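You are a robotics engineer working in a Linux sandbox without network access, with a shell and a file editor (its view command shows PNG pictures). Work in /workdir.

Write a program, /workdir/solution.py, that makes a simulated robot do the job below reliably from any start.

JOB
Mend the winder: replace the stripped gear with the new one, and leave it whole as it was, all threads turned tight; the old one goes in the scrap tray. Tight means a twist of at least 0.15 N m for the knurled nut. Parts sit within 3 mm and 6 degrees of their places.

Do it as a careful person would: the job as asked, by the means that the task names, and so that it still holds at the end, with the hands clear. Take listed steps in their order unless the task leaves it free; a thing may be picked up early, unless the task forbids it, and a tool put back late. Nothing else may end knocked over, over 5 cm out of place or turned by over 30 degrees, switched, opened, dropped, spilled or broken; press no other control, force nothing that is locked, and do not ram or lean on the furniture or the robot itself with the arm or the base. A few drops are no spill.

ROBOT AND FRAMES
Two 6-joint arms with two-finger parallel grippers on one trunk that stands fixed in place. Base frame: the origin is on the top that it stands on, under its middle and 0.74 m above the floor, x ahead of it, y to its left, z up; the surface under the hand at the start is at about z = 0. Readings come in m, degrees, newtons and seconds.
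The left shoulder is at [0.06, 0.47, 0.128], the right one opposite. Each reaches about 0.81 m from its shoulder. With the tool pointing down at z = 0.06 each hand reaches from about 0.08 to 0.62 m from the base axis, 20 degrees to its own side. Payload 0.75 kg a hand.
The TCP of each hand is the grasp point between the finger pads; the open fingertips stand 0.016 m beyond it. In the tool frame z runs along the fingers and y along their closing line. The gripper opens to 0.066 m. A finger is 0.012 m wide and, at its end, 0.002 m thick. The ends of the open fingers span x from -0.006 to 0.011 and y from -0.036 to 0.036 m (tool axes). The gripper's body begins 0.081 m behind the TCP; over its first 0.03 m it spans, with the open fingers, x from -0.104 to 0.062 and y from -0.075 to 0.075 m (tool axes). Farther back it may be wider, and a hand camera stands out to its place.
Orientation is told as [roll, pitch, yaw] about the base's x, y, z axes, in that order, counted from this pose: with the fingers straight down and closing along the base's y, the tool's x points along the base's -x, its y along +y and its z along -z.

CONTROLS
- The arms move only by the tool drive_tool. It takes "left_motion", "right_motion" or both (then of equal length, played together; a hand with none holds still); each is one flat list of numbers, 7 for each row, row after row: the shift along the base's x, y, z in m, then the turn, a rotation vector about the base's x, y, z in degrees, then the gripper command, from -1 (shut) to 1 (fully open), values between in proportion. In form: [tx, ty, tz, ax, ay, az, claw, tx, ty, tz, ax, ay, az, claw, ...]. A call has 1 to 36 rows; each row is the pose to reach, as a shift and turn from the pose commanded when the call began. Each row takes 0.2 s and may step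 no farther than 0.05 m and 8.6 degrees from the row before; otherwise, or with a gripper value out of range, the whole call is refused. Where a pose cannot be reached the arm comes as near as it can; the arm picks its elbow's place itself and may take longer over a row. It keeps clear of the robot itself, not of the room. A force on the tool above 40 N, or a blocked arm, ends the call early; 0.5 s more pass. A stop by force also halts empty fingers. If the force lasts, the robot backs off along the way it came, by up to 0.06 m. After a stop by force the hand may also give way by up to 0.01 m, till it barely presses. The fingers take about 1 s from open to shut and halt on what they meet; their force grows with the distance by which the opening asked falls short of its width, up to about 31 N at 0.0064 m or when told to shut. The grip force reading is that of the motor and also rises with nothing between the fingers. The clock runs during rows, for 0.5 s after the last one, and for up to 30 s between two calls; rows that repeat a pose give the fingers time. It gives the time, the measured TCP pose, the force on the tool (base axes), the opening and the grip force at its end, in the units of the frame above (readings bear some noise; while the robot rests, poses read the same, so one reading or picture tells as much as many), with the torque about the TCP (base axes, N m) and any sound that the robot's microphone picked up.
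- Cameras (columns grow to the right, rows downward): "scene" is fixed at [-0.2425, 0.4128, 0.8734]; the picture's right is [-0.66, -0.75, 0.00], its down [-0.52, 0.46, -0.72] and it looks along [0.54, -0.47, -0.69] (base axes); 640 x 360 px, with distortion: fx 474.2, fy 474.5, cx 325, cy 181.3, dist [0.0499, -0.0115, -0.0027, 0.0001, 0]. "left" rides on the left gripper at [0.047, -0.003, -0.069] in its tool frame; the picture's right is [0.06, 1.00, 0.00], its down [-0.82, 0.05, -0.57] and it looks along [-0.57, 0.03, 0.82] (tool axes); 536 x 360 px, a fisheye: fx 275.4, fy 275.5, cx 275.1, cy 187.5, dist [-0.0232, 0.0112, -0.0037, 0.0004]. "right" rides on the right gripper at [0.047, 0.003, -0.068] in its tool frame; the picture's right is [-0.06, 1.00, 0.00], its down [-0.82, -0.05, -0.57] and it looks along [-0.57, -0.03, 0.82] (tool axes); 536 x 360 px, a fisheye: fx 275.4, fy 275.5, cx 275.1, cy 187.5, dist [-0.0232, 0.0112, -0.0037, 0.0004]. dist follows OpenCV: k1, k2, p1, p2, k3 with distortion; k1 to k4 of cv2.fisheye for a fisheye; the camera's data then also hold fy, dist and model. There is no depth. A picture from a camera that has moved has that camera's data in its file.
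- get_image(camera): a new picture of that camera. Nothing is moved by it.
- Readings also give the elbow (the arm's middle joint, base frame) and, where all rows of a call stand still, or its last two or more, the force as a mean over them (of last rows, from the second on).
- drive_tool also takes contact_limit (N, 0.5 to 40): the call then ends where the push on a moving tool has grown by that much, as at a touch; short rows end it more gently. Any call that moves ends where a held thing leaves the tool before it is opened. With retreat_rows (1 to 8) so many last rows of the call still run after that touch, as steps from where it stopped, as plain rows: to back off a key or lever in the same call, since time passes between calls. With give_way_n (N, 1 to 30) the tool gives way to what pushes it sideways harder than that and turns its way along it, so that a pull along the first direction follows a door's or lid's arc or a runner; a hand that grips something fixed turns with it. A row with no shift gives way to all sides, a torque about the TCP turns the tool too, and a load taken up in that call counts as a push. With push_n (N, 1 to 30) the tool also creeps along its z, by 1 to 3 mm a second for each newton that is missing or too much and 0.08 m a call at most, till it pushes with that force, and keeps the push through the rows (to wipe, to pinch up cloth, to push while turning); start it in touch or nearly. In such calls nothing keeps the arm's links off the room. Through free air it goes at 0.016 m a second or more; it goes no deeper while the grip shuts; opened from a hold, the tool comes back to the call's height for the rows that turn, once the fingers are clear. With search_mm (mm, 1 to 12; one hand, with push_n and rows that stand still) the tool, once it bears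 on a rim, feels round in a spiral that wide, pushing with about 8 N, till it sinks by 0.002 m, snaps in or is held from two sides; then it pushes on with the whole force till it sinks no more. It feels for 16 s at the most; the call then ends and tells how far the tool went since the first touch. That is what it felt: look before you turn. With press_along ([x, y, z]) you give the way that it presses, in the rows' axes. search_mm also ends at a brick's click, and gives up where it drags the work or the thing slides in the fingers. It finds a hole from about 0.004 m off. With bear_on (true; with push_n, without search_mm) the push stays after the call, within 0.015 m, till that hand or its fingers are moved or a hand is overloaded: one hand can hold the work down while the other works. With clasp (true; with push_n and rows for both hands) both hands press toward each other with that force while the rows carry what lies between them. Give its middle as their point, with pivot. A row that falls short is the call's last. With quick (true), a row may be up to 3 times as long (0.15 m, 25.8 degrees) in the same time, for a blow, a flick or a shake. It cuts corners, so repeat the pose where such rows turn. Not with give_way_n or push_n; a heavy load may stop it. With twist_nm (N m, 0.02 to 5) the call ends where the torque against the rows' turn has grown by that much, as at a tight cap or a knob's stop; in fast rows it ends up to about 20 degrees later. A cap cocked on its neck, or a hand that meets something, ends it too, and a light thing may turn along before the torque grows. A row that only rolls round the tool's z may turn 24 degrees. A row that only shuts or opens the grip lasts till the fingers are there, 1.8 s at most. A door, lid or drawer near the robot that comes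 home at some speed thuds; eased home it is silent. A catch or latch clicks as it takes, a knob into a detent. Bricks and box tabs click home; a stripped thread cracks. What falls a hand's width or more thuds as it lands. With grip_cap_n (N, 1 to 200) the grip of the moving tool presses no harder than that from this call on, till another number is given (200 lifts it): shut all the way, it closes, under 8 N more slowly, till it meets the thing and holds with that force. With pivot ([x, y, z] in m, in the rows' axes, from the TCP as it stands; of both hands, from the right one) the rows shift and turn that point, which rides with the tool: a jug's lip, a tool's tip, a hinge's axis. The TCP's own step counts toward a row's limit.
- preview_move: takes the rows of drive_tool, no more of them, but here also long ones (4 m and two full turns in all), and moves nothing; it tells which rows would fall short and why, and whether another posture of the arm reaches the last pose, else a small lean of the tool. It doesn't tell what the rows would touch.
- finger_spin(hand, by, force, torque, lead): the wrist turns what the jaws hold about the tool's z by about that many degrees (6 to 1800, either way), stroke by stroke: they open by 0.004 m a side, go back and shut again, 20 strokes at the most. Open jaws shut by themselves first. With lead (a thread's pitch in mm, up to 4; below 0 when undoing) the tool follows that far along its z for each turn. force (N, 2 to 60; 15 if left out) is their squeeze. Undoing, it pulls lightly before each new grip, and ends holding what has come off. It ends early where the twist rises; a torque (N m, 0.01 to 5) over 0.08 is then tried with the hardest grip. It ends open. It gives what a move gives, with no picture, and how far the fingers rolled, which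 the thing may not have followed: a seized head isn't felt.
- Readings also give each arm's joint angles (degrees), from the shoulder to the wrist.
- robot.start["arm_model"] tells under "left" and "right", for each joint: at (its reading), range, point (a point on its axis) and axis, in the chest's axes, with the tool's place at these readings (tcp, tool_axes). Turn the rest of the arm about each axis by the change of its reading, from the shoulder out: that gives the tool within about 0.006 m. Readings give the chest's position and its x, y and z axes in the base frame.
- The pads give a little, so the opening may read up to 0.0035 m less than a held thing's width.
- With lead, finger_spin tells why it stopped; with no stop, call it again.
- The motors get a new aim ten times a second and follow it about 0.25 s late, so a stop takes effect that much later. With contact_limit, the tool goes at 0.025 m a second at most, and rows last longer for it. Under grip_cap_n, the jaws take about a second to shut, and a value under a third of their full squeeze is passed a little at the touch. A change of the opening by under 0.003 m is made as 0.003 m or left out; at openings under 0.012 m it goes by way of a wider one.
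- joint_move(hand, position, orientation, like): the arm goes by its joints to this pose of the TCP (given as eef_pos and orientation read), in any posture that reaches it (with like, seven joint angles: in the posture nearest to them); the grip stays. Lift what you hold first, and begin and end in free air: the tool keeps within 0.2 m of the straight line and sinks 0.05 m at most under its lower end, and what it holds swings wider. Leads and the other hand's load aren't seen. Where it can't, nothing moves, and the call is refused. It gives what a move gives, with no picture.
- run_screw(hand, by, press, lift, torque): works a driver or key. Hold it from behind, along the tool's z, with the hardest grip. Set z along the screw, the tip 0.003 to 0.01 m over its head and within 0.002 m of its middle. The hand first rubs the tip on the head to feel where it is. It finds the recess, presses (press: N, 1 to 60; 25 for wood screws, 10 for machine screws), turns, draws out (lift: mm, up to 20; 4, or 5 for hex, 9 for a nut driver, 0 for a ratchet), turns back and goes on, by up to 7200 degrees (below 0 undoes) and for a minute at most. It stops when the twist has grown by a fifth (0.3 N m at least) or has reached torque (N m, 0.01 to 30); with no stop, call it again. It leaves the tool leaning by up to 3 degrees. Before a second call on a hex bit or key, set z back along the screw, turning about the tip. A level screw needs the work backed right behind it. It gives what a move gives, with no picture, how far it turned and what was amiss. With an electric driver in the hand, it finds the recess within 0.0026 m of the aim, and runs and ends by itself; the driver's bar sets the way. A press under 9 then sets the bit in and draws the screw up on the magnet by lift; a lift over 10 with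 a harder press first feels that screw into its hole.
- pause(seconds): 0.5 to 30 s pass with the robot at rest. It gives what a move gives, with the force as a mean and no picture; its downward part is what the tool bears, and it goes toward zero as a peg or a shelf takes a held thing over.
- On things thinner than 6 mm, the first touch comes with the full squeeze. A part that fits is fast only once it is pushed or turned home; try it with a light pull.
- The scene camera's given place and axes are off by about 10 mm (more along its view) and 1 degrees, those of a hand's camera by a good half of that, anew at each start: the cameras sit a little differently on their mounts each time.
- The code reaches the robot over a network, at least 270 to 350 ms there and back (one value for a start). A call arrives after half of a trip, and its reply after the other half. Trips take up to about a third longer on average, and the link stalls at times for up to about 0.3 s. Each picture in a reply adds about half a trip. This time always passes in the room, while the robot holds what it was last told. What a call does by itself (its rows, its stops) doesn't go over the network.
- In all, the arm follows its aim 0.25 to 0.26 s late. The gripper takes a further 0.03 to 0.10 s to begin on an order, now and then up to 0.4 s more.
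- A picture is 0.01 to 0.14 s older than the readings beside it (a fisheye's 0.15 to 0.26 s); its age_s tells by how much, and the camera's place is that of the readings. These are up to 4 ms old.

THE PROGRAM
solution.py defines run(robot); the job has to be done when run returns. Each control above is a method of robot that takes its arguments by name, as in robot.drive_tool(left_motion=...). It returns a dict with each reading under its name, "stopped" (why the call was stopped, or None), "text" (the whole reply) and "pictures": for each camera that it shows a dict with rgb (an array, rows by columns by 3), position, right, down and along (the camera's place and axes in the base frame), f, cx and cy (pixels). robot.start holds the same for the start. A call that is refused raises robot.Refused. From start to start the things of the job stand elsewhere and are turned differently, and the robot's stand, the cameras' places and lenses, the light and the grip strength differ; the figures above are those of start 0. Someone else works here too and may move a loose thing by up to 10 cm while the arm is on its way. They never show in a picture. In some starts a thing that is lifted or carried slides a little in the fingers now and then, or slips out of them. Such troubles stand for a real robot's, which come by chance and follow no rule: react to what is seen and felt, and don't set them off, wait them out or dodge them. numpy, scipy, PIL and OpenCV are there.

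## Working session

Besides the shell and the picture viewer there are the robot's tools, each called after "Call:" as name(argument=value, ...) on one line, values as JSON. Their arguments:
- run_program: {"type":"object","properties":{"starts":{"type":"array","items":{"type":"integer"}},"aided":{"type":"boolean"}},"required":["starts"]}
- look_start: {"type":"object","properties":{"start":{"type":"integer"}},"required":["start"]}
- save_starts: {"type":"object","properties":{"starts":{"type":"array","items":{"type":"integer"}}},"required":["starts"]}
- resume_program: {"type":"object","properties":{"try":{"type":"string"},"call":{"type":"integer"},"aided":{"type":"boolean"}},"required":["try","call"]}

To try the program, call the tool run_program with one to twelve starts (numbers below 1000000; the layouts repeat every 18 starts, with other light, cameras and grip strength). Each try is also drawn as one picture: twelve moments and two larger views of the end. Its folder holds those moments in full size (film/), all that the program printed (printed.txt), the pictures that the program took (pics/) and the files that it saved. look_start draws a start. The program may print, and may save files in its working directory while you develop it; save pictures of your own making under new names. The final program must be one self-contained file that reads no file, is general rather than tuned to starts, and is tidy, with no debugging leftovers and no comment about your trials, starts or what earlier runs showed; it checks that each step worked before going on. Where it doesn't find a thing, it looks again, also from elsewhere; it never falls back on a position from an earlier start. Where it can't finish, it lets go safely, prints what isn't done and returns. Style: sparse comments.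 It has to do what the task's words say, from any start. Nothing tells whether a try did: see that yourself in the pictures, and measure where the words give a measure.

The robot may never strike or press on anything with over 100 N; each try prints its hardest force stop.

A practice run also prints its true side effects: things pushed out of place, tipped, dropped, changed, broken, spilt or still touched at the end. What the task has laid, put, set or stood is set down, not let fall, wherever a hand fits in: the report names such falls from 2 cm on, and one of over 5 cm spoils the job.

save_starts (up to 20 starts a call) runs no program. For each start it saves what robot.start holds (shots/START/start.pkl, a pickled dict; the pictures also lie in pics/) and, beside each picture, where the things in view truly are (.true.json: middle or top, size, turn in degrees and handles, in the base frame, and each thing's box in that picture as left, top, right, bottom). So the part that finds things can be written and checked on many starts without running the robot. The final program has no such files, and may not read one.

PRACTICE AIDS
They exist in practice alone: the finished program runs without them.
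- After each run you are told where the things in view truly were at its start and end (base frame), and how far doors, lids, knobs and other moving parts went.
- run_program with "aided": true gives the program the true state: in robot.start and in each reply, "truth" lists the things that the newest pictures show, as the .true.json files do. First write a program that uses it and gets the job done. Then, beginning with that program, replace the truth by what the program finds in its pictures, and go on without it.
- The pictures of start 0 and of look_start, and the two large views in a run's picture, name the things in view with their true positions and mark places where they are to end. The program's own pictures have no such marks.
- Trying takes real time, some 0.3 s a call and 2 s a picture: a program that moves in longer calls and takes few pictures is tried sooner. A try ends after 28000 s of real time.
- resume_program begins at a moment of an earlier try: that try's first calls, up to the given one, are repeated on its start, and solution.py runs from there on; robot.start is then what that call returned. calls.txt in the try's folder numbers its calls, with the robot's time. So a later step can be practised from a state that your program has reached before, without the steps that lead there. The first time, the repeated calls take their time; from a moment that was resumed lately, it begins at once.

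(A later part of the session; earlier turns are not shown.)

```bash
cd /workdir; cat src/a_geom.py src/c_model.py src/h_run.py
```

```text
"""Mend the yarn winder: strip it down, swap the middle gear, and build it up again."""
from contextlib import suppress
from functools import partial

import cv2
import numpy as np
from scipy import ndimage
from scipy.spatial.transform import Rotation

MM = 0.001
DEG = np.pi / 180
UP = np.array([0.0, 0.0, 1.0])
LEVEL = np.array([1.0, 1.0, 0.0])
ORIGIN = np.zeros(3)
TOOL_DOWN = np.diag([-1.0, 1.0, -1.0])


class Trouble(Exception):
    """A step could not be finished."""


class Setback(Trouble):
    """A step went wrong in a way that a fresh attempt may mend."""


# ---------------------------------------------------------------- poses

def pose(p=(0, 0, 0), R=None):
    T = np.eye(4)
    T[:3, 3] = p
    if R is not None:
        T[:3, :3] = R
    return T


def turn(v):
    return cv2.Rodrigues(np.array(v, float))[0]


def rotvec(R):
    return Rotation.from_matrix(R[:3, :3]).as_rotvec()


def flat(x=0.0, y=0.0, z=0.0, yaw=0.0):
    return pose((x, y, z), turn(UP * yaw))


def hand_pose(p, yaw):
    return pose(p, turn(UP * yaw) @ TOOL_DOWN)


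def inv(T):
    return pose(-T[:3, :3].T @ T[:3, 3], T[:3, :3].T)


def apply(T, P):
    return np.asarray(P, float) @ T[:3, :3].T + T[:3, 3]


def shifted(T, d):
    return pose(T[:3, 3] + d, T[:3, :3])


def nudged(T, x):
    """Shift by x[:3] and turn by x[3:] about the pose's own origin, in the outer axes."""
    return pose(T[:3, 3] + x[:3], turn(x[3:6]) @ T[:3, :3])


def gap_between(A, B):
    return np.r_[A[:3, 3] - B[:3, 3], rotvec(A[:3, :3] @ B[:3, :3].T)]


def is_near(A, B, distance, angle):
    d = gap_between(A, B)
    return norm(d[:3]) < distance and norm(d[3:]) < angle


def wrap(a, period=2 * np.pi):
    return (a + period / 2) % period - period / 2


def yaw_of(T):
    return np.arctan2(T[1, 0] - T[0, 1], T[0, 0] + T[1, 1])


def hand_yaw(T):
    return yaw_of(T[:3, :3] @ TOOL_DOWN)


def tilt_of(T):
    return np.arccos(np.clip(T[2, 2], -1, 1))


def lean_of(H):
    """The turn that takes a hand from straight down to this pose."""
    return rotvec(H @ inv(hand_pose(ORIGIN, hand_yaw(H))))


def pitched(angle):
    return pose(R=turn([0, angle, 0]))


def raised(T, height):
    return shifted(T, UP * height)


def lattice(lo, hi, step):
    """A grid of points on the level z = 0."""
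    x, y = np.meshgrid(*(np.arange(a, b + step / 2, step) for a, b in zip(lo, hi)), indexing="ij")
    return np.dstack([x, y, 0 * x])


def unit(v):
    return v / np.maximum(np.linalg.norm(v, axis=-1, keepdims=True), 1e-12)


def norm(v):
    return float(np.linalg.norm(v))


# ---------------------------------------------------------------- solids

class Box:
    def __init__(self, colour, lo, hi, edges=True):
        self.colour, self.edges = colour, edges
        self.lo, self.hi = np.array(lo) * MM, np.array(hi) * MM

    def hit(self, eye, rays):
        step = 1 / np.where(np.abs(rays) < 1e-12, 1e-12, rays)
        a, b = (self.lo - eye) * step, (self.hi - eye) * step
        enter = np.minimum(a, b)
        t = enter.max(1)
        return np.where((t < np.maximum(a, b).min(1)) & (t > 0), t, np.inf), enter.argmax(1) == 2

    def bounds(self):
        return (self.lo + self.hi) / 2, norm(self.hi - self.lo) / 2

    def point(self, c):
        return self.lo + c * (self.hi - self.lo)

    def cloud(self):
        counts = 2 + ((self.hi - self.lo) / (12 * MM)).astype(int)
        return self.point(np.indices(counts).reshape(3, -1).T / (counts - 1))

    def outline(self, eye, spacing):
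        spots, ways = [], []
        for k in range(3):
            n = max(1, int((self.hi[k] - self.lo[k]) / spacing))
            for a, b in ((0, 0), (0, 1), (1, 0), (1, 1)):
                c = np.zeros((n, 3))
                c[:, k], c[:, k - 1], c[:, k - 2] = (np.arange(n) + 0.5) / n, a, b
                spots.append(c)
                ways.append(np.tile(np.eye(3)[k], (n, 1)))
        return np.vstack(spots), np.vstack(ways)


class Round:
    """An upright cylinder or cut cone."""

    def __init__(self, colour, x, y, z0, z1, r0, r1=None, edges=True):
        self.colour, self.edges = colour, edges
        self.at = np.array([x, y]) * MM
        self.z0, self.z1, self.r0, self.r1 = z0 * MM, z1 * MM, r0 * MM, (r0 if r1 is None else r1) * MM
        self.slope = (self.r1 - self.r0) / (self.z1 - self.z0)

    def hit(self, eye, rays):
        o, dz = eye[:2] - self.at, np.where(np.abs(rays[:, 2]) < 1e-12, 1e-12, rays[:, 2])
        r = self.r0 + self.slope * (eye[2] - self.z0)
        a = rays[:, 0] ** 2 + rays[:, 1] ** 2 - (self.slope * dz) ** 2
        a = np.where(np.abs(a) < 1e-12, 1e-12, a)
        b = rays[:, :2] @ o - r * self.slope * dz
        disc = b * b - a * (o @ o - r * r)
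        t = (-b - np.sqrt(np.maximum(disc, 0))) / a
        z = eye[2] + t * dz
        side = np.where((disc > 0) & (t > 0) & (z > self.z0) & (z < self.z1), t, np.inf)
        level, radius = (self.z1, self.r1) if eye[2] > self.z0 else (self.z0, self.r0)
        t = (level - eye[2]) / dz
        cap = np.where((t > 0) & (((o + t[:, None] * rays[:, :2]) ** 2).sum(1) < radius ** 2), t, np.inf)
        return np.minimum(side, cap), cap < side

    def bounds(self):
        return np.r_[self.at, (self.z0 + self.z1) / 2], np.hypot(max(self.r0, self.r1), (self.z1 - self.z0) / 2)

    def point(self, c):
        r = self.r0 + (self.r1 - self.r0) * c[:, 2:]
        return np.hstack([self.at + r * c[:, :2], self.z0 + (self.z1 - self.z0) * c[:, 2:]])

    def cloud(self):
        a, z = np.mgrid[0:2 * np.pi:17j, 0:1:(2 + int((self.z1 - self.z0) / (12 * MM))) * 1j].reshape(2, -1)
        return self.point(np.c_[np.cos(a), np.sin(a), z])

    def outline(self, eye, spacing):
        spots, ways = [], []
        for level, radius in ((0, self.r0), (1, self.r1)):
            n = max(10, int(9 * radius / spacing))
            a = np.arange(n) * 2 * np.pi / n
            spots.append(np.c_[np.cos(a), np.sin(a), np.full(n, level)])
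            ways.append(np.c_[-np.sin(a), np.cos(a), np.zeros(n)])
        o = eye[:2] - self.at
        k = (self.r0 + self.slope * (eye[2] - self.z0)) / max(norm(o), 1e-9)
        n = int(1.4 * (self.z1 - self.z0) / spacing)
        if abs(k) < 1 and n:
            for a in np.arctan2(o[1], o[0]) + np.array([-1, 1]) * np.arccos(k):
                spots.append(np.c_[np.full(n, np.cos(a)), np.full(n, np.sin(a)), (np.arange(n) + 0.5) / n])
                ways.append(np.tile(unit(np.array([self.slope * np.cos(a), self.slope * np.sin(a), 1])), (n, 1)))
        return np.vstack(spots), np.vstack(ways)


class Cog(Round):
    """A toothed disc with a gap on its x axis; its teeth count as edges once their turn is known."""

    def __init__(self, colour, height, teeth):
        super().__init__(colour, 0, 0, 0, height, teeth - 2.3, edges=False)
        self.teeth, self.tip = teeth, (teeth + 2) * MM

    def rim(self, xy):
        from_gap = np.abs(wrap(np.arctan2(xy[:, 1], xy[:, 0]) * self.teeth))
        return np.interp(from_gap, [45 * DEG, 148 * DEG], [self.r0, self.tip])

    def hit(self, eye, rays):
        t, cap = super().hit(eye, rays)
        dz = np.where(np.abs(rays[:, 2]) < 1e-12, 1e-12, rays[:, 2])
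        for k, level in enumerate(np.linspace(0, self.z1, 9)[::-1 if eye[2] > 0 else 1]):
            s = (level - eye[2]) / dz
            xy = eye[:2] + s[:, None] * rays[:, :2]
            inside = (s > 0) & (s < t) & (np.hypot(*xy.T) < self.rim(xy))
            t, cap = np.where(inside, s, t), np.where(inside, k == 0, cap)
        return t, cap

    def bounds(self):
        return UP * self.z1 / 2, np.hypot(self.tip, self.z1 / 2)

    def point(self, c):
        return np.c_[self.rim(c)[:, None] * c[:, :2], self.z1 * c[:, 2]]

    def outline(self, eye, spacing):
        a = (2 * np.pi * np.arange(self.teeth)[:, None] + np.array([-125, -90, 90, 125, 180]) * DEG).ravel() / self.teeth
        spots, next_spots = (np.c_[np.cos(b), np.sin(b), np.full(len(a), eye[2] > 0)] for b in (a, a + 1e-4))
        return spots, unit(self.point(next_spots) - self.point(spots))


class Bore(Round):
    """A hole's mouth: it is shaded like a wall."""

    def __init__(self, colour, x, y, z, radius):
        super().__init__(colour, x, y, z, z + 0.05, radius)

    def hit(self, eye, rays):
        return super().hit(eye, rays)[0], np.zeros(len(rays), bool)


# ---------------------------------------------------------------- the parts, in mm; the winder's x runs from crank to cone

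def slack(xy, z, tilt, yaw):
    return np.array([xy * MM, xy * MM, z * MM, tilt * DEG, tilt * DEG, yaw * DEG])


FIXED, LAID, MOUNTED, HELD, TUMBLED = (slack(*s) for s in (
    (0, 0, 0, 0), (4, 0.5, 0.7, 4), (0.5, 3, 1.5, 3), (1.5, 1.5, 2, 2), (10, 12, 10, 10)))
PAD = np.array([0, 0, 8 * MM])


class Grip:
    """A place for the finger pads on a part: x, height and yaw, what the shut fingers read there, and their spare room."""

    def __init__(self, x, z, yaw, width, room=18):
        self.T, self.width, self.opening = flat(x * MM, 0, z * MM, yaw * DEG), width * MM, (width + room) * MM

    def hand(self, yaw=0.0, lean=0.0):
        return self.T @ flat(yaw=yaw) @ pitched(-lean) @ pose(R=TOOL_DOWN) @ pose(-PAD)


class Part:
    """
    home: its place on the winder. period: the turn after which it looks the same, 0 if it is round.
    grip: where it is held when upright; handle: where it is held to be stood up again.
    mouths: its heights on the way home at which a shaft, pin, stud or tooth has to enter.
    tilts: the ways it can lie, each a turn about x and y and a height; the first is upright.
    """

    def __init__(self, name, solids, home=(0, 0, 0), period=0, grip=None, handle=None, mouths=(), tilts=((0, 0, 0),)):
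        self.name, self.solids, self.period, self.grip, self.handle = name, solids, period * DEG, grip, handle
        self.home, self.mouths = pose(np.array(home) * MM), np.array(mouths) * MM
        self.cloud = np.vstack([solid.cloud() for solid in solids])
        self.cog = next((solid for solid in solids if isinstance(solid, Cog)), None)
        self.rests = [raised(self.grounded(pose(R=turn([x * DEG, 0, 0])) @ pitched(y * DEG)), z * MM) for x, y, z in tilts]
        self.seated = self.fallen = False
        self.strokes_out = self.spins = 0
        self.place(None, None, FIXED)

    def grounded(self, T):
        return raised(T, -apply(T, self.cloud)[:, 2].min())

    def place(self, parent, T, loose):
        """parent carries the part (None is the table); loose is how far T may be off, in the parent's axes."""
        self.parent, self.T, self.slack, self.lost = parent, T, loose, T is None


def tray(colour, x0, x1, y, foot, floor, top, wall):
    walls = [((x0, -y), (x1, wall - y)), ((x0, y - wall), (x1, y)), ((x0, -y), (x0 + wall, y)), ((x1 - wall, -y), (x1, y))]
    return [Box(colour, (x0, -y, foot), (x1, y, floor), edges=False)] + [Box(colour, (*a, foot), (*b, top)) for a, b in walls]


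def make_parts():
    body = [Box(SLATE, (-134.4, -59.6, 3.5), (134.4, 59.6, 17.2)), *tray(CREAM, -120, 90, 51.5, 17.2, 18, 44, 3),
            Round(GREY, -55, 0, 18, 26, 36, edges=False), Round(GREY, -55, 0, 20, 43.5, 11.8), Round(GREY, -55, 0, 20, 78.5, 6.7),
            Round(GREY, 41, 0, 18, 26, 16, edges=False), Round(GREY, 41, 0, 20, 43, 9.5), Round(GREY, 41, 0, 20, 70, 5.8),
            Round(STEEL, 3, 0, 10, 41, 3), Round(STEEL, 115, 30, 17, 98, 1.5, edges=False),
            Box(STEEL, (113, 20, 98), (117, 40, 117), edges=False)]
    for x, y in ((77, -33), (-106, 33)):
        body += [Round(CREAM, x, y, 10, 43.9, 7), Round(STEEL, x, y, 40, 61, 3)]
    cover = [Box(CREAM, (-105, -51.5, 0), (105, 51.5, 4.9)), Box(CREAM, (4.5, -29.6, 3), (15.3, 29.6, 21), edges=False),
             *(Bore(CREAM, x, y, 4.9, r) for x, y, r in ((-40.1, 0, 7.7), (56, 0, 6.8), (92, -33, 3.7), (-90.6, 33, 3.7)))]
    crank = [Round(RED, 0, 0, 0, 22, 11.8), Box(RED, (-49, -6.9, 14), (0, 6.9, 20)), Round(WOOD, -49.2, 0, 20.5, 51, 8.7)]
    cone = [Round(GREEN, 0, 0, 0, 15, 12, edges=False), Round(GREEN, 0, 0, 15, 18, 29.9), Round(GREEN, 0, 0, 18, 94, 19.8, 14.5)]
    leaning = [(x, 0, z) for z, tilts in ((0, (0, -14, 14, -28, 28, -42, 42)), (44, (0, -25, 25))) for x in tilts]
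    any_way = [(x, y, 0) for y, step in ((0, 45), (-45, 60), (45, 60), (-90, 360), (90, 360)) for x in range(0, 360, step)]

    def nut(name, x, y):
        return Part(name, [Round(GOLD, 0, 0, 0, 13.8, 13.1)], (x, y, 49), 0, Grip(0, 12, 0, 24.4, 17), Grip(0, 7, 0, 24.4),
                    [61], [(0, y, 0) for y in (0, 45, 90)])

    def gear(name, colour):
        solids = [Cog(colour, 8, 22), Round(colour, 0, 0, 8, 25, 9), Bore(colour, 0, 0, 25, 4.2)]
        return Part(name, solids, (3, 0, 18), 0, Grip(0, 19, 0, 16.6), Grip(0, 4, 0, 46.5), [70, 41, 26],
                    [(0, y, 0) for y in (0, 131, 180)])

    return [
        Part("winder", body, period=360, tilts=[(0, 0, 3.5)]),
        Part("cone", cone, (41, 0, 56), 0, Grip(0, 61, 0, 33.6, 24), Grip(0, 61, 0, 33.6, 24), [70],
             [(0, y, 0) for y in (0, 40, 70, 101, 130, 180)]),
        Part("crank", crank, (-55, 0, 64), 360, Grip(0, 11, 180, 22.7), Grip(-49.2, 38, 0, 16.4), [78.5],
             [(0, -19, 0), (180, 26, 0), *any_way]),
        nut("cone nut", 77, -33),
        nut("crank nut", -106, 33),
        Part("cover", cover, (-15, 0, 44), 360, Grip(9.9, 16, 90, 11.2), None, [78.5, 70, 61], leaning + [(0, -11, 0), (0, 11, 0)]),
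        gear("old gear", ORANGE),
        gear("new gear", WHITE),
        Part("scrap tray", tray(RED, -65, 65, 55, 0, 4, 35, 4), period=180),
        Part("spares tray", tray(BLUE, -60, 60, 60, 0, 4, 14, 4), period=90)]


def run(robot):
    job = Job(robot)
    steps = job.steps()
    for k, (_, step) in enumerate(steps):
        try:
            job.carry_out(step)
        except Trouble as why:
            job.give_up()
            print(f"Stopped: {why}. Not done: " + "; ".join(name for name, _ in steps[k:]) + ".")
            return
    print("The winder is mended.")
```

```bash
cd /workdir; cat src/d_arm.py src/f_plan.py
```

```text
# ---------------------------------------------------------------- arms

JOINTS = [0, 1, 3, 4, 5, 6]
LOWEST, HIGHEST = np.array([[-170, -100, 15, -100, 20, -168], [170, 68, 175, 100, 120, 168]]) * DEG
OPEN = 0.066


def read_pose(reply, side):
    R = Rotation.from_euler("xyz", reply[side + "_orientation"], degrees=True).as_matrix()
    return pose(reply[side + "_eef_pos"], R @ TOOL_DOWN)


def hand_cloud(opening):
    """Points on the fingers (their tips first), the camera and the gripper's body, in the tool frame."""
    y = min(opening, OPEN) / MM / 2
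    levels = (((-6, 8), 1, 16), ((-7, 12), 6, -3), ((-10, 17), 12, -22), ((-12, 22), 26, -34), ((-13, 25), 40, -45))
    points = [(x, side * (y + out), z) for xs, out, z in levels for x in xs for side in (-1, 1)]
    points += [(x, y, -55) for x in (30, 65) for y in (-18, 18)]
    points += [(x, y, -81) for x in range(-100, 61, 32) for y in (-60, -20, 20, 60)]
    points += [(x, y, z) for x in (-60, 60) for y in (-50, 50) for z in (-130, -200)]
    return np.array(points) * MM


class Arm:
    """One arm. Its joints read q and truly stand at q + bias; they are told aim, and sag and stick short of it."""

    def __init__(self, robot, side):
        self.robot, self.side = robot, side
        start = robot.start
        model, chest = start["arm_model"][side], np.array(start["chest position"])
        self.signs = np.r_[np.ones(5), np.sign(np.dot(model["axis"][6], model["tool_axes"][2]))]
        self.zero = np.array(model["at"])[JOINTS] * DEG * self.signs
        self.points = np.array(model["point"])[JOINTS] + chest
        self.axes = unit(np.array(model["axis"])[JOINTS]) * self.signs[:, None]
        u, _, vt = np.linalg.svd(np.array(model["tool_axes"]).T)
        self.tool = pose(model["tcp"] + chest, u @ vt)
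        self.shoulder = self.points[1]
        self.length = norm(self.points[2] - self.points[1]) + norm(self.points[4] - self.points[2])
        self.wrist = norm(self.tool[:3, 3] - self.points[4])
        self.bias, self.snapped = np.zeros(6), False
        self.take(start)
        self.reckon()
        self.mount = inv(read_pose(start, side)) @ View(start["pictures"][side]).told
        self.seen_at, self.opening, self.white = self.q, self.gap, None
        self.rest = hand_pose((0.3, 0.95 * self.shoulder[1], 0.28), 0)

    # ------------------------------------------------------------ geometry

    def chain(self, q):
        T, points, axes = np.eye(4), [], []
        for p, a, angle in zip(self.points, self.axes, q - self.zero):
            points.append(apply(T, p))
            axes.append(T[:3, :3] @ a)
            R = turn(a * angle)
            T = T @ pose(p - R @ p, R)
        return T @ self.tool, np.array(points), np.array(axes)

    def forward(self, q):
        return self.chain(q)[0]

    def jacobian(self, q):
        T, points, axes = self.chain(q)
        return T, np.vstack([np.cross(axes, T[:3, 3] - points).T, axes.T])

    def solve(self, goal, q):
        for _ in range(25):
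            T, J = self.jacobian(q)
            step = np.linalg.solve(J.T @ J + 2e-5 * np.eye(6), J.T @ gap_between(goal, T))
            q = q + step * min(1, 0.3 / max(norm(step), 1e-9))
            if norm(step) < 1e-4:
                break
        return q

    @property
    def hand(self):
        return self.forward(self.q + self.bias)

    def wrist_at(self, T):
        return T[:3, 3] - self.wrist * T[:3, 2]

    def spare_reach(self, T):
        return self.length - norm(self.wrist_at(T) - self.shoulder)

    def bearing(self, p):
        return np.arctan2(p[..., 1] - self.shoulder[1], p[..., 0] - self.shoulder[0])

    def roll_at(self, T):
        return wrap(self.bearing(T[:3, 3]) - hand_yaw(T))

    def can_reach(self, T):
        if self.spare_reach(T) < 3 * MM:
            return False
        q = self.solve(T, np.array([self.bearing(self.wrist_at(T)), 0.3, 1.5, 0, 1.3, self.roll_at(T)]))
        return is_near(self.forward(q), T, MM, DEG) and (q > LOWEST).all() and (q < HIGHEST).all()

    def within_reach(self, T, margin=4 * MM):
        out = self.wrist_at(T) - self.shoulder
        most = np.sqrt((self.length - margin) ** 2 - out[2] ** 2)
        return shifted(T, out * LEVEL * min(0, most / norm(out[:2]) - 1))

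    def leaning(self, T, margin=7 * MM):
        """The pose, with the fingers tipped outward by up to 4 degrees if it takes that to reach it."""
        hinge = flat(*apply(T, PAD), self.bearing(T[:3, 3]))
        lean = np.clip((margin - self.spare_reach(T)) / (0.9 * self.wrist), 0, 4 * DEG)
        return hinge @ pitched(-lean) @ inv(hinge) @ T

    def between(self, start, goal, pace):
        """Even steps from pose to pose, turning the way that keeps the wrist's roll in its range."""
        sweep = wrap(self.bearing(goal[:3, 3]) - self.bearing(start[:3, 3])) - self.roll_at(goal) + self.roll_at(start)
        shift, yaw, lean = goal[:3, 3] - start[:3, 3], hand_yaw(start), lean_of(start)
        tip = lean_of(goal) - lean
        n = int(np.ceil(max(norm(shift) / pace, norm(tip + UP * sweep) / (7.2 * DEG), 1e-6)))
        return [nudged(hand_pose(start[:3, 3] + t * shift, yaw + t * sweep), np.r_[ORIGIN, lean + t * tip])
                for t in np.linspace(0, 1, n + 1)]

    def by_wrist(self, goal, point, level=0.0):
        """The goal, tipped a little about a point of the hand so that the stiff big joints need not turn back."""
        pivot, wrist = apply(goal, point), self.wrist_at(self.hand)
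        stem = self.wrist_at(goal) - pivot
        if norm((wrist - pivot - stem) * LEVEL) > 3.5 * MM or norm(lean_of(goal)) > 10 * DEG:
            return goal
        new = (wrist - pivot) * LEVEL
        new[2] = np.sqrt(stem @ stem - new @ new)
        R = turn(np.cross(unit(stem), unit(new)))
        rise = wrist[2] - pivot[2] - new[2]
        return pose(pivot + R @ (goal[:3, 3] - pivot) + UP * rise * (abs(rise) < level), R @ goal[:3, :3])

    # ------------------------------------------------------------ soft joints

    def give(self, q):
        """How far each joint sags under the arm's weight, and how far it trails its command while it moves."""
        T, points, axes = self.chain(q)
        levers, hand = np.cross(axes, UP), T[:3, 3] - points[4]
        upper, fore = (points[2] - points[1]) @ levers[1], (points[4] - points[2]) @ levers[1]
        load = fore + 0.74 * upper + 0.13 * hand @ levers[1]
        sag = [0, 0.45 - 3.47 * load, -0.18 - 1.46 * (fore + 0.64 * hand @ levers[1]), *(-2.4 * levers[3:5] @ hand), 0]
        return np.array(sag) * DEG, np.array([0.2, 2.05 * load - 0.12, 0.44, 0.08, 0.05, 0.35]) * DEG

    def take(self, reply):
        """Note a reply's readings; the pose is read more finely than the joints, so it refines them."""
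        side, self.stopped = self.side, reply.get("stopped")
        if "out of reach" in reply.get("text", ""):
            self.stopped = self.stopped or f"the {side} hand fell short"
        q = np.array(reply[side + "_joint angles"])[JOINTS] * DEG * self.signs
        T, J = self.jacobian(q)
        w = 1 / np.array([0.1 * MM] * 3 + [0.06 * DEG] * 3) ** 2
        error = gap_between(read_pose(reply, side), T)
        self.q = q + np.linalg.solve((J.T * w) @ J + np.eye(6) / (0.08 * DEG) ** 2, (J.T * w) @ error)
        self.gap = reply[side + "_finger_gap"]
        self.borne = reply.get(side + "_mean force", reply[side + "_wrist_force"])[2]
        self.snapped |= "snap" in str(reply.get("heard"))

    def reckon(self):
        """Guess where the command lies after a call that set it by itself."""
        self.aim, self.unsure = self.q + self.give(self.q)[0], np.diag(slack(4, 6, 0.8, 0.8) ** 2)
        self.command = self.forward(self.aim)

    def learn(self, start, path):
        """After a move through free air, what the hand missed its goal by tells where the command really lies."""
        moved = np.abs(np.diff([start, *path[:-1], self.q], axis=0)).sum(0)
        T, J = self.jacobian(self.q)
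        self.unsure = self.unsure + (J * (0.003 * moved) ** 2) @ J.T
        error = gap_between(T, self.forward(path[-1]))
        if (np.abs(error) > 2 * np.sqrt(np.diag(self.unsure)) + slack(8, 10, 3, 4)).any():
            self.unsure = self.unsure + np.diag((error / 2) ** 2)
            raise Setback(f"the {self.side} hand was held up on its way")
        sticking = np.where(moved > np.array([0.3, 0.3, 0.3, -1, -1, 0.3]) * DEG, 0.22 * DEG, 2 * DEG)
        gain = self.unsure @ np.linalg.inv(self.unsure + (J * sticking ** 2) @ J.T + np.diag(slack(0.5, 0.5, 0.1, 0.1) ** 2))
        self.command, self.unsure = nudged(self.command, gain @ error), self.unsure - gain @ self.unsure
        self.aim = self.solve(self.command, self.aim)

    # ------------------------------------------------------------ moves

    def drive(self, rows, **options):
        """rows: shifts and turns from the present command, each with an opening. False if a twist ended it."""
        motion = [round(float(v), 5) for d, gap in rows for v in (*d[:3], *d[3:] / DEG, 2 * min(gap, OPEN) / OPEN - 1)]
        try:
            self.take(self.robot.drive_tool(**{self.side + "_motion": motion}, **options))
        except self.robot.Refused as why:
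            self.stopped, options = str(why), {}
        self.opening, self.command = rows[-1][1], nudged(self.command, rows[-1][0])
        if self.stopped:
            self.reckon()
            if "twist_nm" not in options:
                raise Setback(self.stopped)
        return not self.stopped

    def send(self, aims, opening=None, **options):
        """Drive through joint commands, a row for each or more where one would be too long."""
        opening, poses = self.opening if opening is None else opening, [self.command]
        for aim in aims:
            last = poses[-1]
            d = gap_between(self.forward(aim), last)
            n = int(np.ceil(max(norm(d[:3]) / 0.048, norm(d[3:]) / (8.4 * DEG), 1e-6)))
            poses += [nudged(last, d * k / n) for k in range(1, n + 1)]
        self.aim = aims[-1]
        while len(poses) > 1:
            steps = [gap_between(T, self.command) for T in poses[1:37]]
            n = next((k for k, d in enumerate(steps) if norm(d[3:]) > 170 * DEG), len(steps))
            self.drive([(d, opening) for d in steps[:n]], **options)
            poses = poses[n:]

    def move(self, *goals, pace=0.03, free=True, **options):
        """Along straight lines through the goals, each joint told ahead by its sag and friction; free: it touches nothing."""
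        path, T, start = [self.q], self.hand, self.q
        for goal in goals:
            d = gap_between(goal, T)
            n = int(np.ceil(max(norm(d[:3]) / pace, norm(d[3:]) / (7.5 * DEG), 1e-6)))
            for k in range(1, n + 1):
                path.append(self.solve(self.within_reach(nudged(T, d * k / n), MM), path[-1] + self.bias) - self.bias)
            T = goal
        q, way, aims = start, np.zeros(6), []
        for step in path[1:]:
            sag, friction = self.give(step)
            going = np.abs(step - q) > 0.04 * DEG
            way, q = np.where(going, np.sign(step - q), way), np.where(going, step, q)
            aims.append(q + sag + way * friction)
        self.send(aims + aims[-1:] * 2 + ([q + sag] if free else []), **options)
        if free:
            self.learn(start, path[1:])

    def rise(self, height, pace=0.02, free=False):
        self.move(self.within_reach(self.leaning(raised(self.hand, height), 3 * MM), 2 * MM), pace=pace, free=free)

    def glide(self, goal, point=ORIGIN, pace=0.008, **options):
        self.move(self.by_wrist(goal, point), pace=pace, **options)

    def align(self, goal, point, close=1.2 * MM, free=True):
        """Edge a point of the hand up to a nearby goal unless it is as close as it can be set; gives how far off it was."""
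        miss, twist = apply(goal, point) - apply(self.hand, point), gap_between(goal, self.hand)[3:]
        if norm(miss) > 15 * MM or norm(twist) > 12 * DEG:
            raise Setback("the work has shifted")
        if norm(miss[:2]) > close or abs(miss[2]) > 2 * MM or norm(twist) > 1.8 * DEG:
            self.move(self.by_wrist(goal, point, 1.5 * MM), pace=0.008, free=free)
        return norm(miss * [1, 1, 0.5])

    def jaws(self, opening):
        self.send([self.aim], opening)

    def relax(self):
        self.send([self.q + self.give(self.q)[0]] * 2)

    def roll(self, *steps, **options):
        """Steps about and along the wrist's own axis: each a reading for its roll, an opening and a depth."""
        axis, rows, last = self.command[:3, 2], [], self.aim[5]
        for angle, opening, depth in steps:
            n = max(1, int(np.ceil(abs(angle - last) / (23 * DEG))))
            rows += [(np.r_[axis * depth, axis * (a - self.aim[5])], opening) for a in np.linspace(last, angle, n + 1)[1:]]
            last = angle
        done = self.drive(rows, **options)
        if done:
            self.aim = self.solve(self.command, np.r_[self.aim[:5], last])
        return done

    def spin(self, torque):
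        """Screw down what lies between the fingers; True if the twist reached the torque."""
        try:
            self.take(self.robot.finger_spin(hand=self.side, by=720, force=20, torque=torque, lead=1))
        except self.robot.Refused as why:
            raise Setback(str(why)) from None
        self.reckon()
        self.opening = self.gap
        return "rose to the torque" in str(self.stopped)


# ---------------------------------------------------------------- choosing grips and places

TURNS = np.arange(-180, 180, 15) * DEG
SWING = 160 * DEG
MARGIN = 15 * MM
TOPPLED = 33 * DEG
BULK = np.array([(50, 0, -81), (-88, 0, -81), *((x, y, -81) for x in (-25, 0, 25) for y in (-69, 69))]) * MM


def off_trunk(points):
    return np.hypot(*points[:, :2].T).min()


class Planner(World):
    def __init__(self, robot):
        super().__init__(robot)
        self.busy, self.failed_grips, self.cover_room = set(self.arms), [], []
        self.first_stand = self.work_stand = None

    def choose_stand(self):
        """Where the winder is to stand for the work: a little nearer if a nut is at the very end of both arms' reach."""
        def spare(T):
            return min(max(arm.spare_reach(hand_pose(apply(T @ nut.home, UP * 22 * MM), 0)) for arm in self.arms) for nut in self.nuts)

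        here = self.winder.T
        blocked = ndimage.binary_opening(self.table.taken) | (self.table.heights(self.clouds(self.winder), MARGIN, 0) > 0)
        stands = [shifted(here, turn(UP * yaw)[0] * 45 * MM) for yaw in TURNS if spare(here) < 25 * MM]
        return max([here] + [T for T in stands if not blocked[self.table.cells(apply(T, self.winder.cloud))].any()], key=spare)

    def levels(self, way, points, heights):
        """The heights at which a way clears what lies under it, with no dip between."""
        levels = np.array([T[2, 3] for T in way])
        needed = levels + [self.table.depths(apply(T, points), heights).max() + MARGIN for T in way]
        needed = np.maximum(ndimage.maximum_filter1d(needed, 3), levels)
        return np.minimum(np.maximum.accumulate(needed), np.maximum.accumulate(needed[::-1])[::-1])

    def best_stance(self, arm, part, options, opening, rise):
        """Of options (a cost, a hand's pose, a result) the least crowded and stretched one that the arm can take and rise from."""
        heights, points = self.table.heights(self.clouds(part), 10 * MM, 0), hand_cloud(opening)

        def cost(H):
            depths = self.table.depths(apply(H, points), heights)
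            return (0.5 * max(0, depths[:4].max()) + 3 * max(0, depths[4:].max() + 8 * MM)
                    + max(0, 25 * MM - arm.spare_reach(raised(H, rise))) + 0.1 * max(0, abs(arm.roll_at(H)) - SWING)
                    + 8 * max(0, 45 * MM - off_trunk(apply(H, BULK)))
                    + 0.03 * sum(is_near(H, G, 20 * MM, 12 * DEG) for G in self.failed_grips))

        for total, H, result in sorted(((c + cost(H), H, result) for c, H, result in options), key=lambda option: option[0]):
            if arm.can_reach(arm.leaning(raised(H, rise))):
                return total, result
        return np.inf, None

    def choose_seat(self, arm, part, goal, hand):
        """The cost and the turn with which a part, held so, is best brought to a goal."""
        yaws = [0] if part.period else np.arange(part.cog.teeth) * 2 * np.pi / part.cog.teeth if part.cog else TURNS
        hands = [goal @ flat(yaw=yaw) @ hand for yaw in yaws]
        options = [(0.005 * abs(arm.roll_at(H)), H, yaw) for H, yaw in zip(hands, yaws)]
        return self.best_stance(arm, part, options, part.grip.opening, part.mouths[0] + 4 * MM - goal[2, 3])

    def upright_grips(self, arm, part, lean):
        T = self.where(part)
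        liked = arm.bearing(T[:3, 3])
        if part.parent is self.winder:
            liked = liked - SWING if part in self.nuts else yaw_of(self.winder.T) + np.pi
        yaws = [0] if part is self.crank else [0, np.pi] if part.period else liked - yaw_of(T) + TURNS
        # Held a little off its middle, the cover leaves the camera a view of the winder past its edge.
        ahead = np.clip(56 * MM - arm.mount[0, 3], 0, 16 * MM) * (part is self.cover and part.parent is None)
        hands = [part.grip.hand(yaw, lean) @ flat(ahead) for yaw in yaws]
        return [(0.01 * abs(wrap(hand_yaw(T @ hand) - liked)) + 0.05 * lean, T @ hand, hand) for hand in hands]

    def righting_grips(self, part):
        """Grips with the jaws level and the hand leaning so that it can stand the part up with the least lean after."""
        T, options = self.where(part), []
        for yaw in np.arctan2(T[2, 1], T[2, 0]) + TURNS:
            for lean in np.arange(-180, 180, 5) * DEG if abs((T @ part.handle.hand(yaw))[2, 1]) < 0.12 else ():
                hand = part.handle.hand(yaw, lean)
                if norm(lean_of(T @ hand)) < min(43 * DEG, tilt_of(T) / 2):
                    options.append((0.1 * abs(lean) + 0.1 * abs((T @ hand)[2, 1]), T @ hand, hand))
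        return options

    def choose_grip(self, part, goal):
        """The arm, the grip and the hand's pose on a part, and whether the part can go to its goal so."""
        T, choices = self.where(part), []
        upright = tilt_of(T) < TOPPLED or part.handle is None
        grip, rise = part.grip if upright else part.handle, max(part.mouths[0] + 4 * MM - T[2, 3], 0) if part.parent else 20 * MM
        for arm in self.arms:
            for lean in np.array([0, 8, 16, 23, 30] if upright and part.cog else [0]) * DEG:
                options = self.upright_grips(arm, part, lean) if upright else self.righting_grips(part)
                cost, hand = self.best_stance(arm, part, options, grip.opening, rise)
                if hand is not None:
                    onward = self.choose_seat(arm, part, goal, hand)[0] if upright and goal is not None else np.inf
                    cost += onward if onward < 0.15 else 0.15 + 0.1 * self.choose_spot(arm, part, hand)[0]
                    cost += 0.005 * (arm not in self.busy) + 0.003 * (arm is self.left)
                    choices.append((cost, arm, grip, hand, onward < 0.15))
        if not choices:
            raise Trouble(f"the {part.name} is out of reach")
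        return min(choices, key=lambda choice: choice[0])[1:]

    def lyings(self, part, hand):
        """The ways to lay a held part, each with a cost: upright, or as nearly so as the hand's lean allows."""
        lean = lean_of(part.rests[0] @ hand)
        for short in {max(0, norm(lean) - most * DEG) for most in (67, 55, 42, 33)}:
            lying = part.grounded(pose(R=turn(-unit(lean) * short)) @ part.rests[0])
            for yaw in TURNS[::1 if part.period else 2]:
                yield 0.6 * short, flat(yaw=yaw) @ lying

    def choose_spot(self, arm, part, hand, also_taken=()):
        """The cost of, and a bare place for, laying a part near the winder: by a low way, in easy reach, with room for the hand."""
        clouds = self.clouds(part, arm, *[p for p in (self.cone, self.crank) if p.parent is self.winder])
        heights = self.table.heights(clouds, MARGIN)
        crowded = self.table.heights([*clouds, *also_taken, apply(self.work_stand, self.winder.cloud)], 10 * MM)
        room = ndimage.distance_transform_edt(crowded == 0) * self.table.cell
        start, home = self.where(part), self.winder.T @ part.home
        spots = self.table.grid[::3, ::3].reshape(-1, 3)
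        spots = spots[room[self.table.cells(spots)] > 0]
        outline = np.vstack([part.cloud, apply(hand, hand_cloud(part.grip.opening + 10 * MM)[:4])])
        by_trunk = np.maximum(0.24 - np.linalg.norm(spots, axis=1), 0)
        cramped = by_trunk + np.maximum(np.linalg.norm(spots - arm.shoulder * LEVEL, axis=1) - 0.42, 0)
        choices = []
        for extra, lying in self.lyings(part, hand):
            H, prints = lying @ hand, np.unique(np.round(apply(lying, outline) * LEVEL, 2), axis=0)
            clear = room[self.table.cells(spots[:, None] + prints)].min(1)
            out = np.linalg.norm((spots + arm.wrist_at(H) - arm.shoulder)[:, :2], axis=1)
            roll = wrap(arm.bearing(spots + H[:3, 3]) - hand_yaw(H))
            cost = (extra + np.linalg.norm(spots - home[:3, 3], axis=1) + 6 * np.maximum(25 * MM - clear, 0)
                    + 3 * np.maximum(np.abs(out - 0.36) - 0.13, 0) + 0.02 * abs(wrap(hand_yaw(H) - hand_yaw(start @ hand)))
                    + 0.3 * np.maximum(np.abs(roll) - 130 * DEG, 0) + by_trunk + 3 * (extra > 0) * cramped)
            choices += [(cost[k], shifted(lying, spots[k])) for k in np.flatnonzero(clear > 0)]
        best, points = (1.5, None), np.vstack([hand_cloud(part.grip.opening), apply(inv(hand), part.cloud)])
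        for cost, T in sorted(choices, key=lambda choice: choice[0]):
            G = T @ hand
            if cost > best[0]:
                break
            crowding = self.table.depths(apply(G, hand_cloud(part.grip.opening + 10 * MM)[4:]), heights).max()
            if crowding < -8 * MM and arm.spare_reach(G) > 25 * MM:
                way = arm.between(start @ hand, G, 0.03)
                climb = self.levels(way, points, heights).max() - way[0][2, 3] - max(0, part.mouths[0] - start[2, 3])
                gaps = [off_trunk(apply(H, points)) for H in way]
                cost += 3 * max(0, climb - 20 * MM) + 10 * max(0, min(gaps[0], 60 * MM) - min(gaps))
                if cost < best[0] and arm.can_reach(G):
                    best = cost, T
        return best
```

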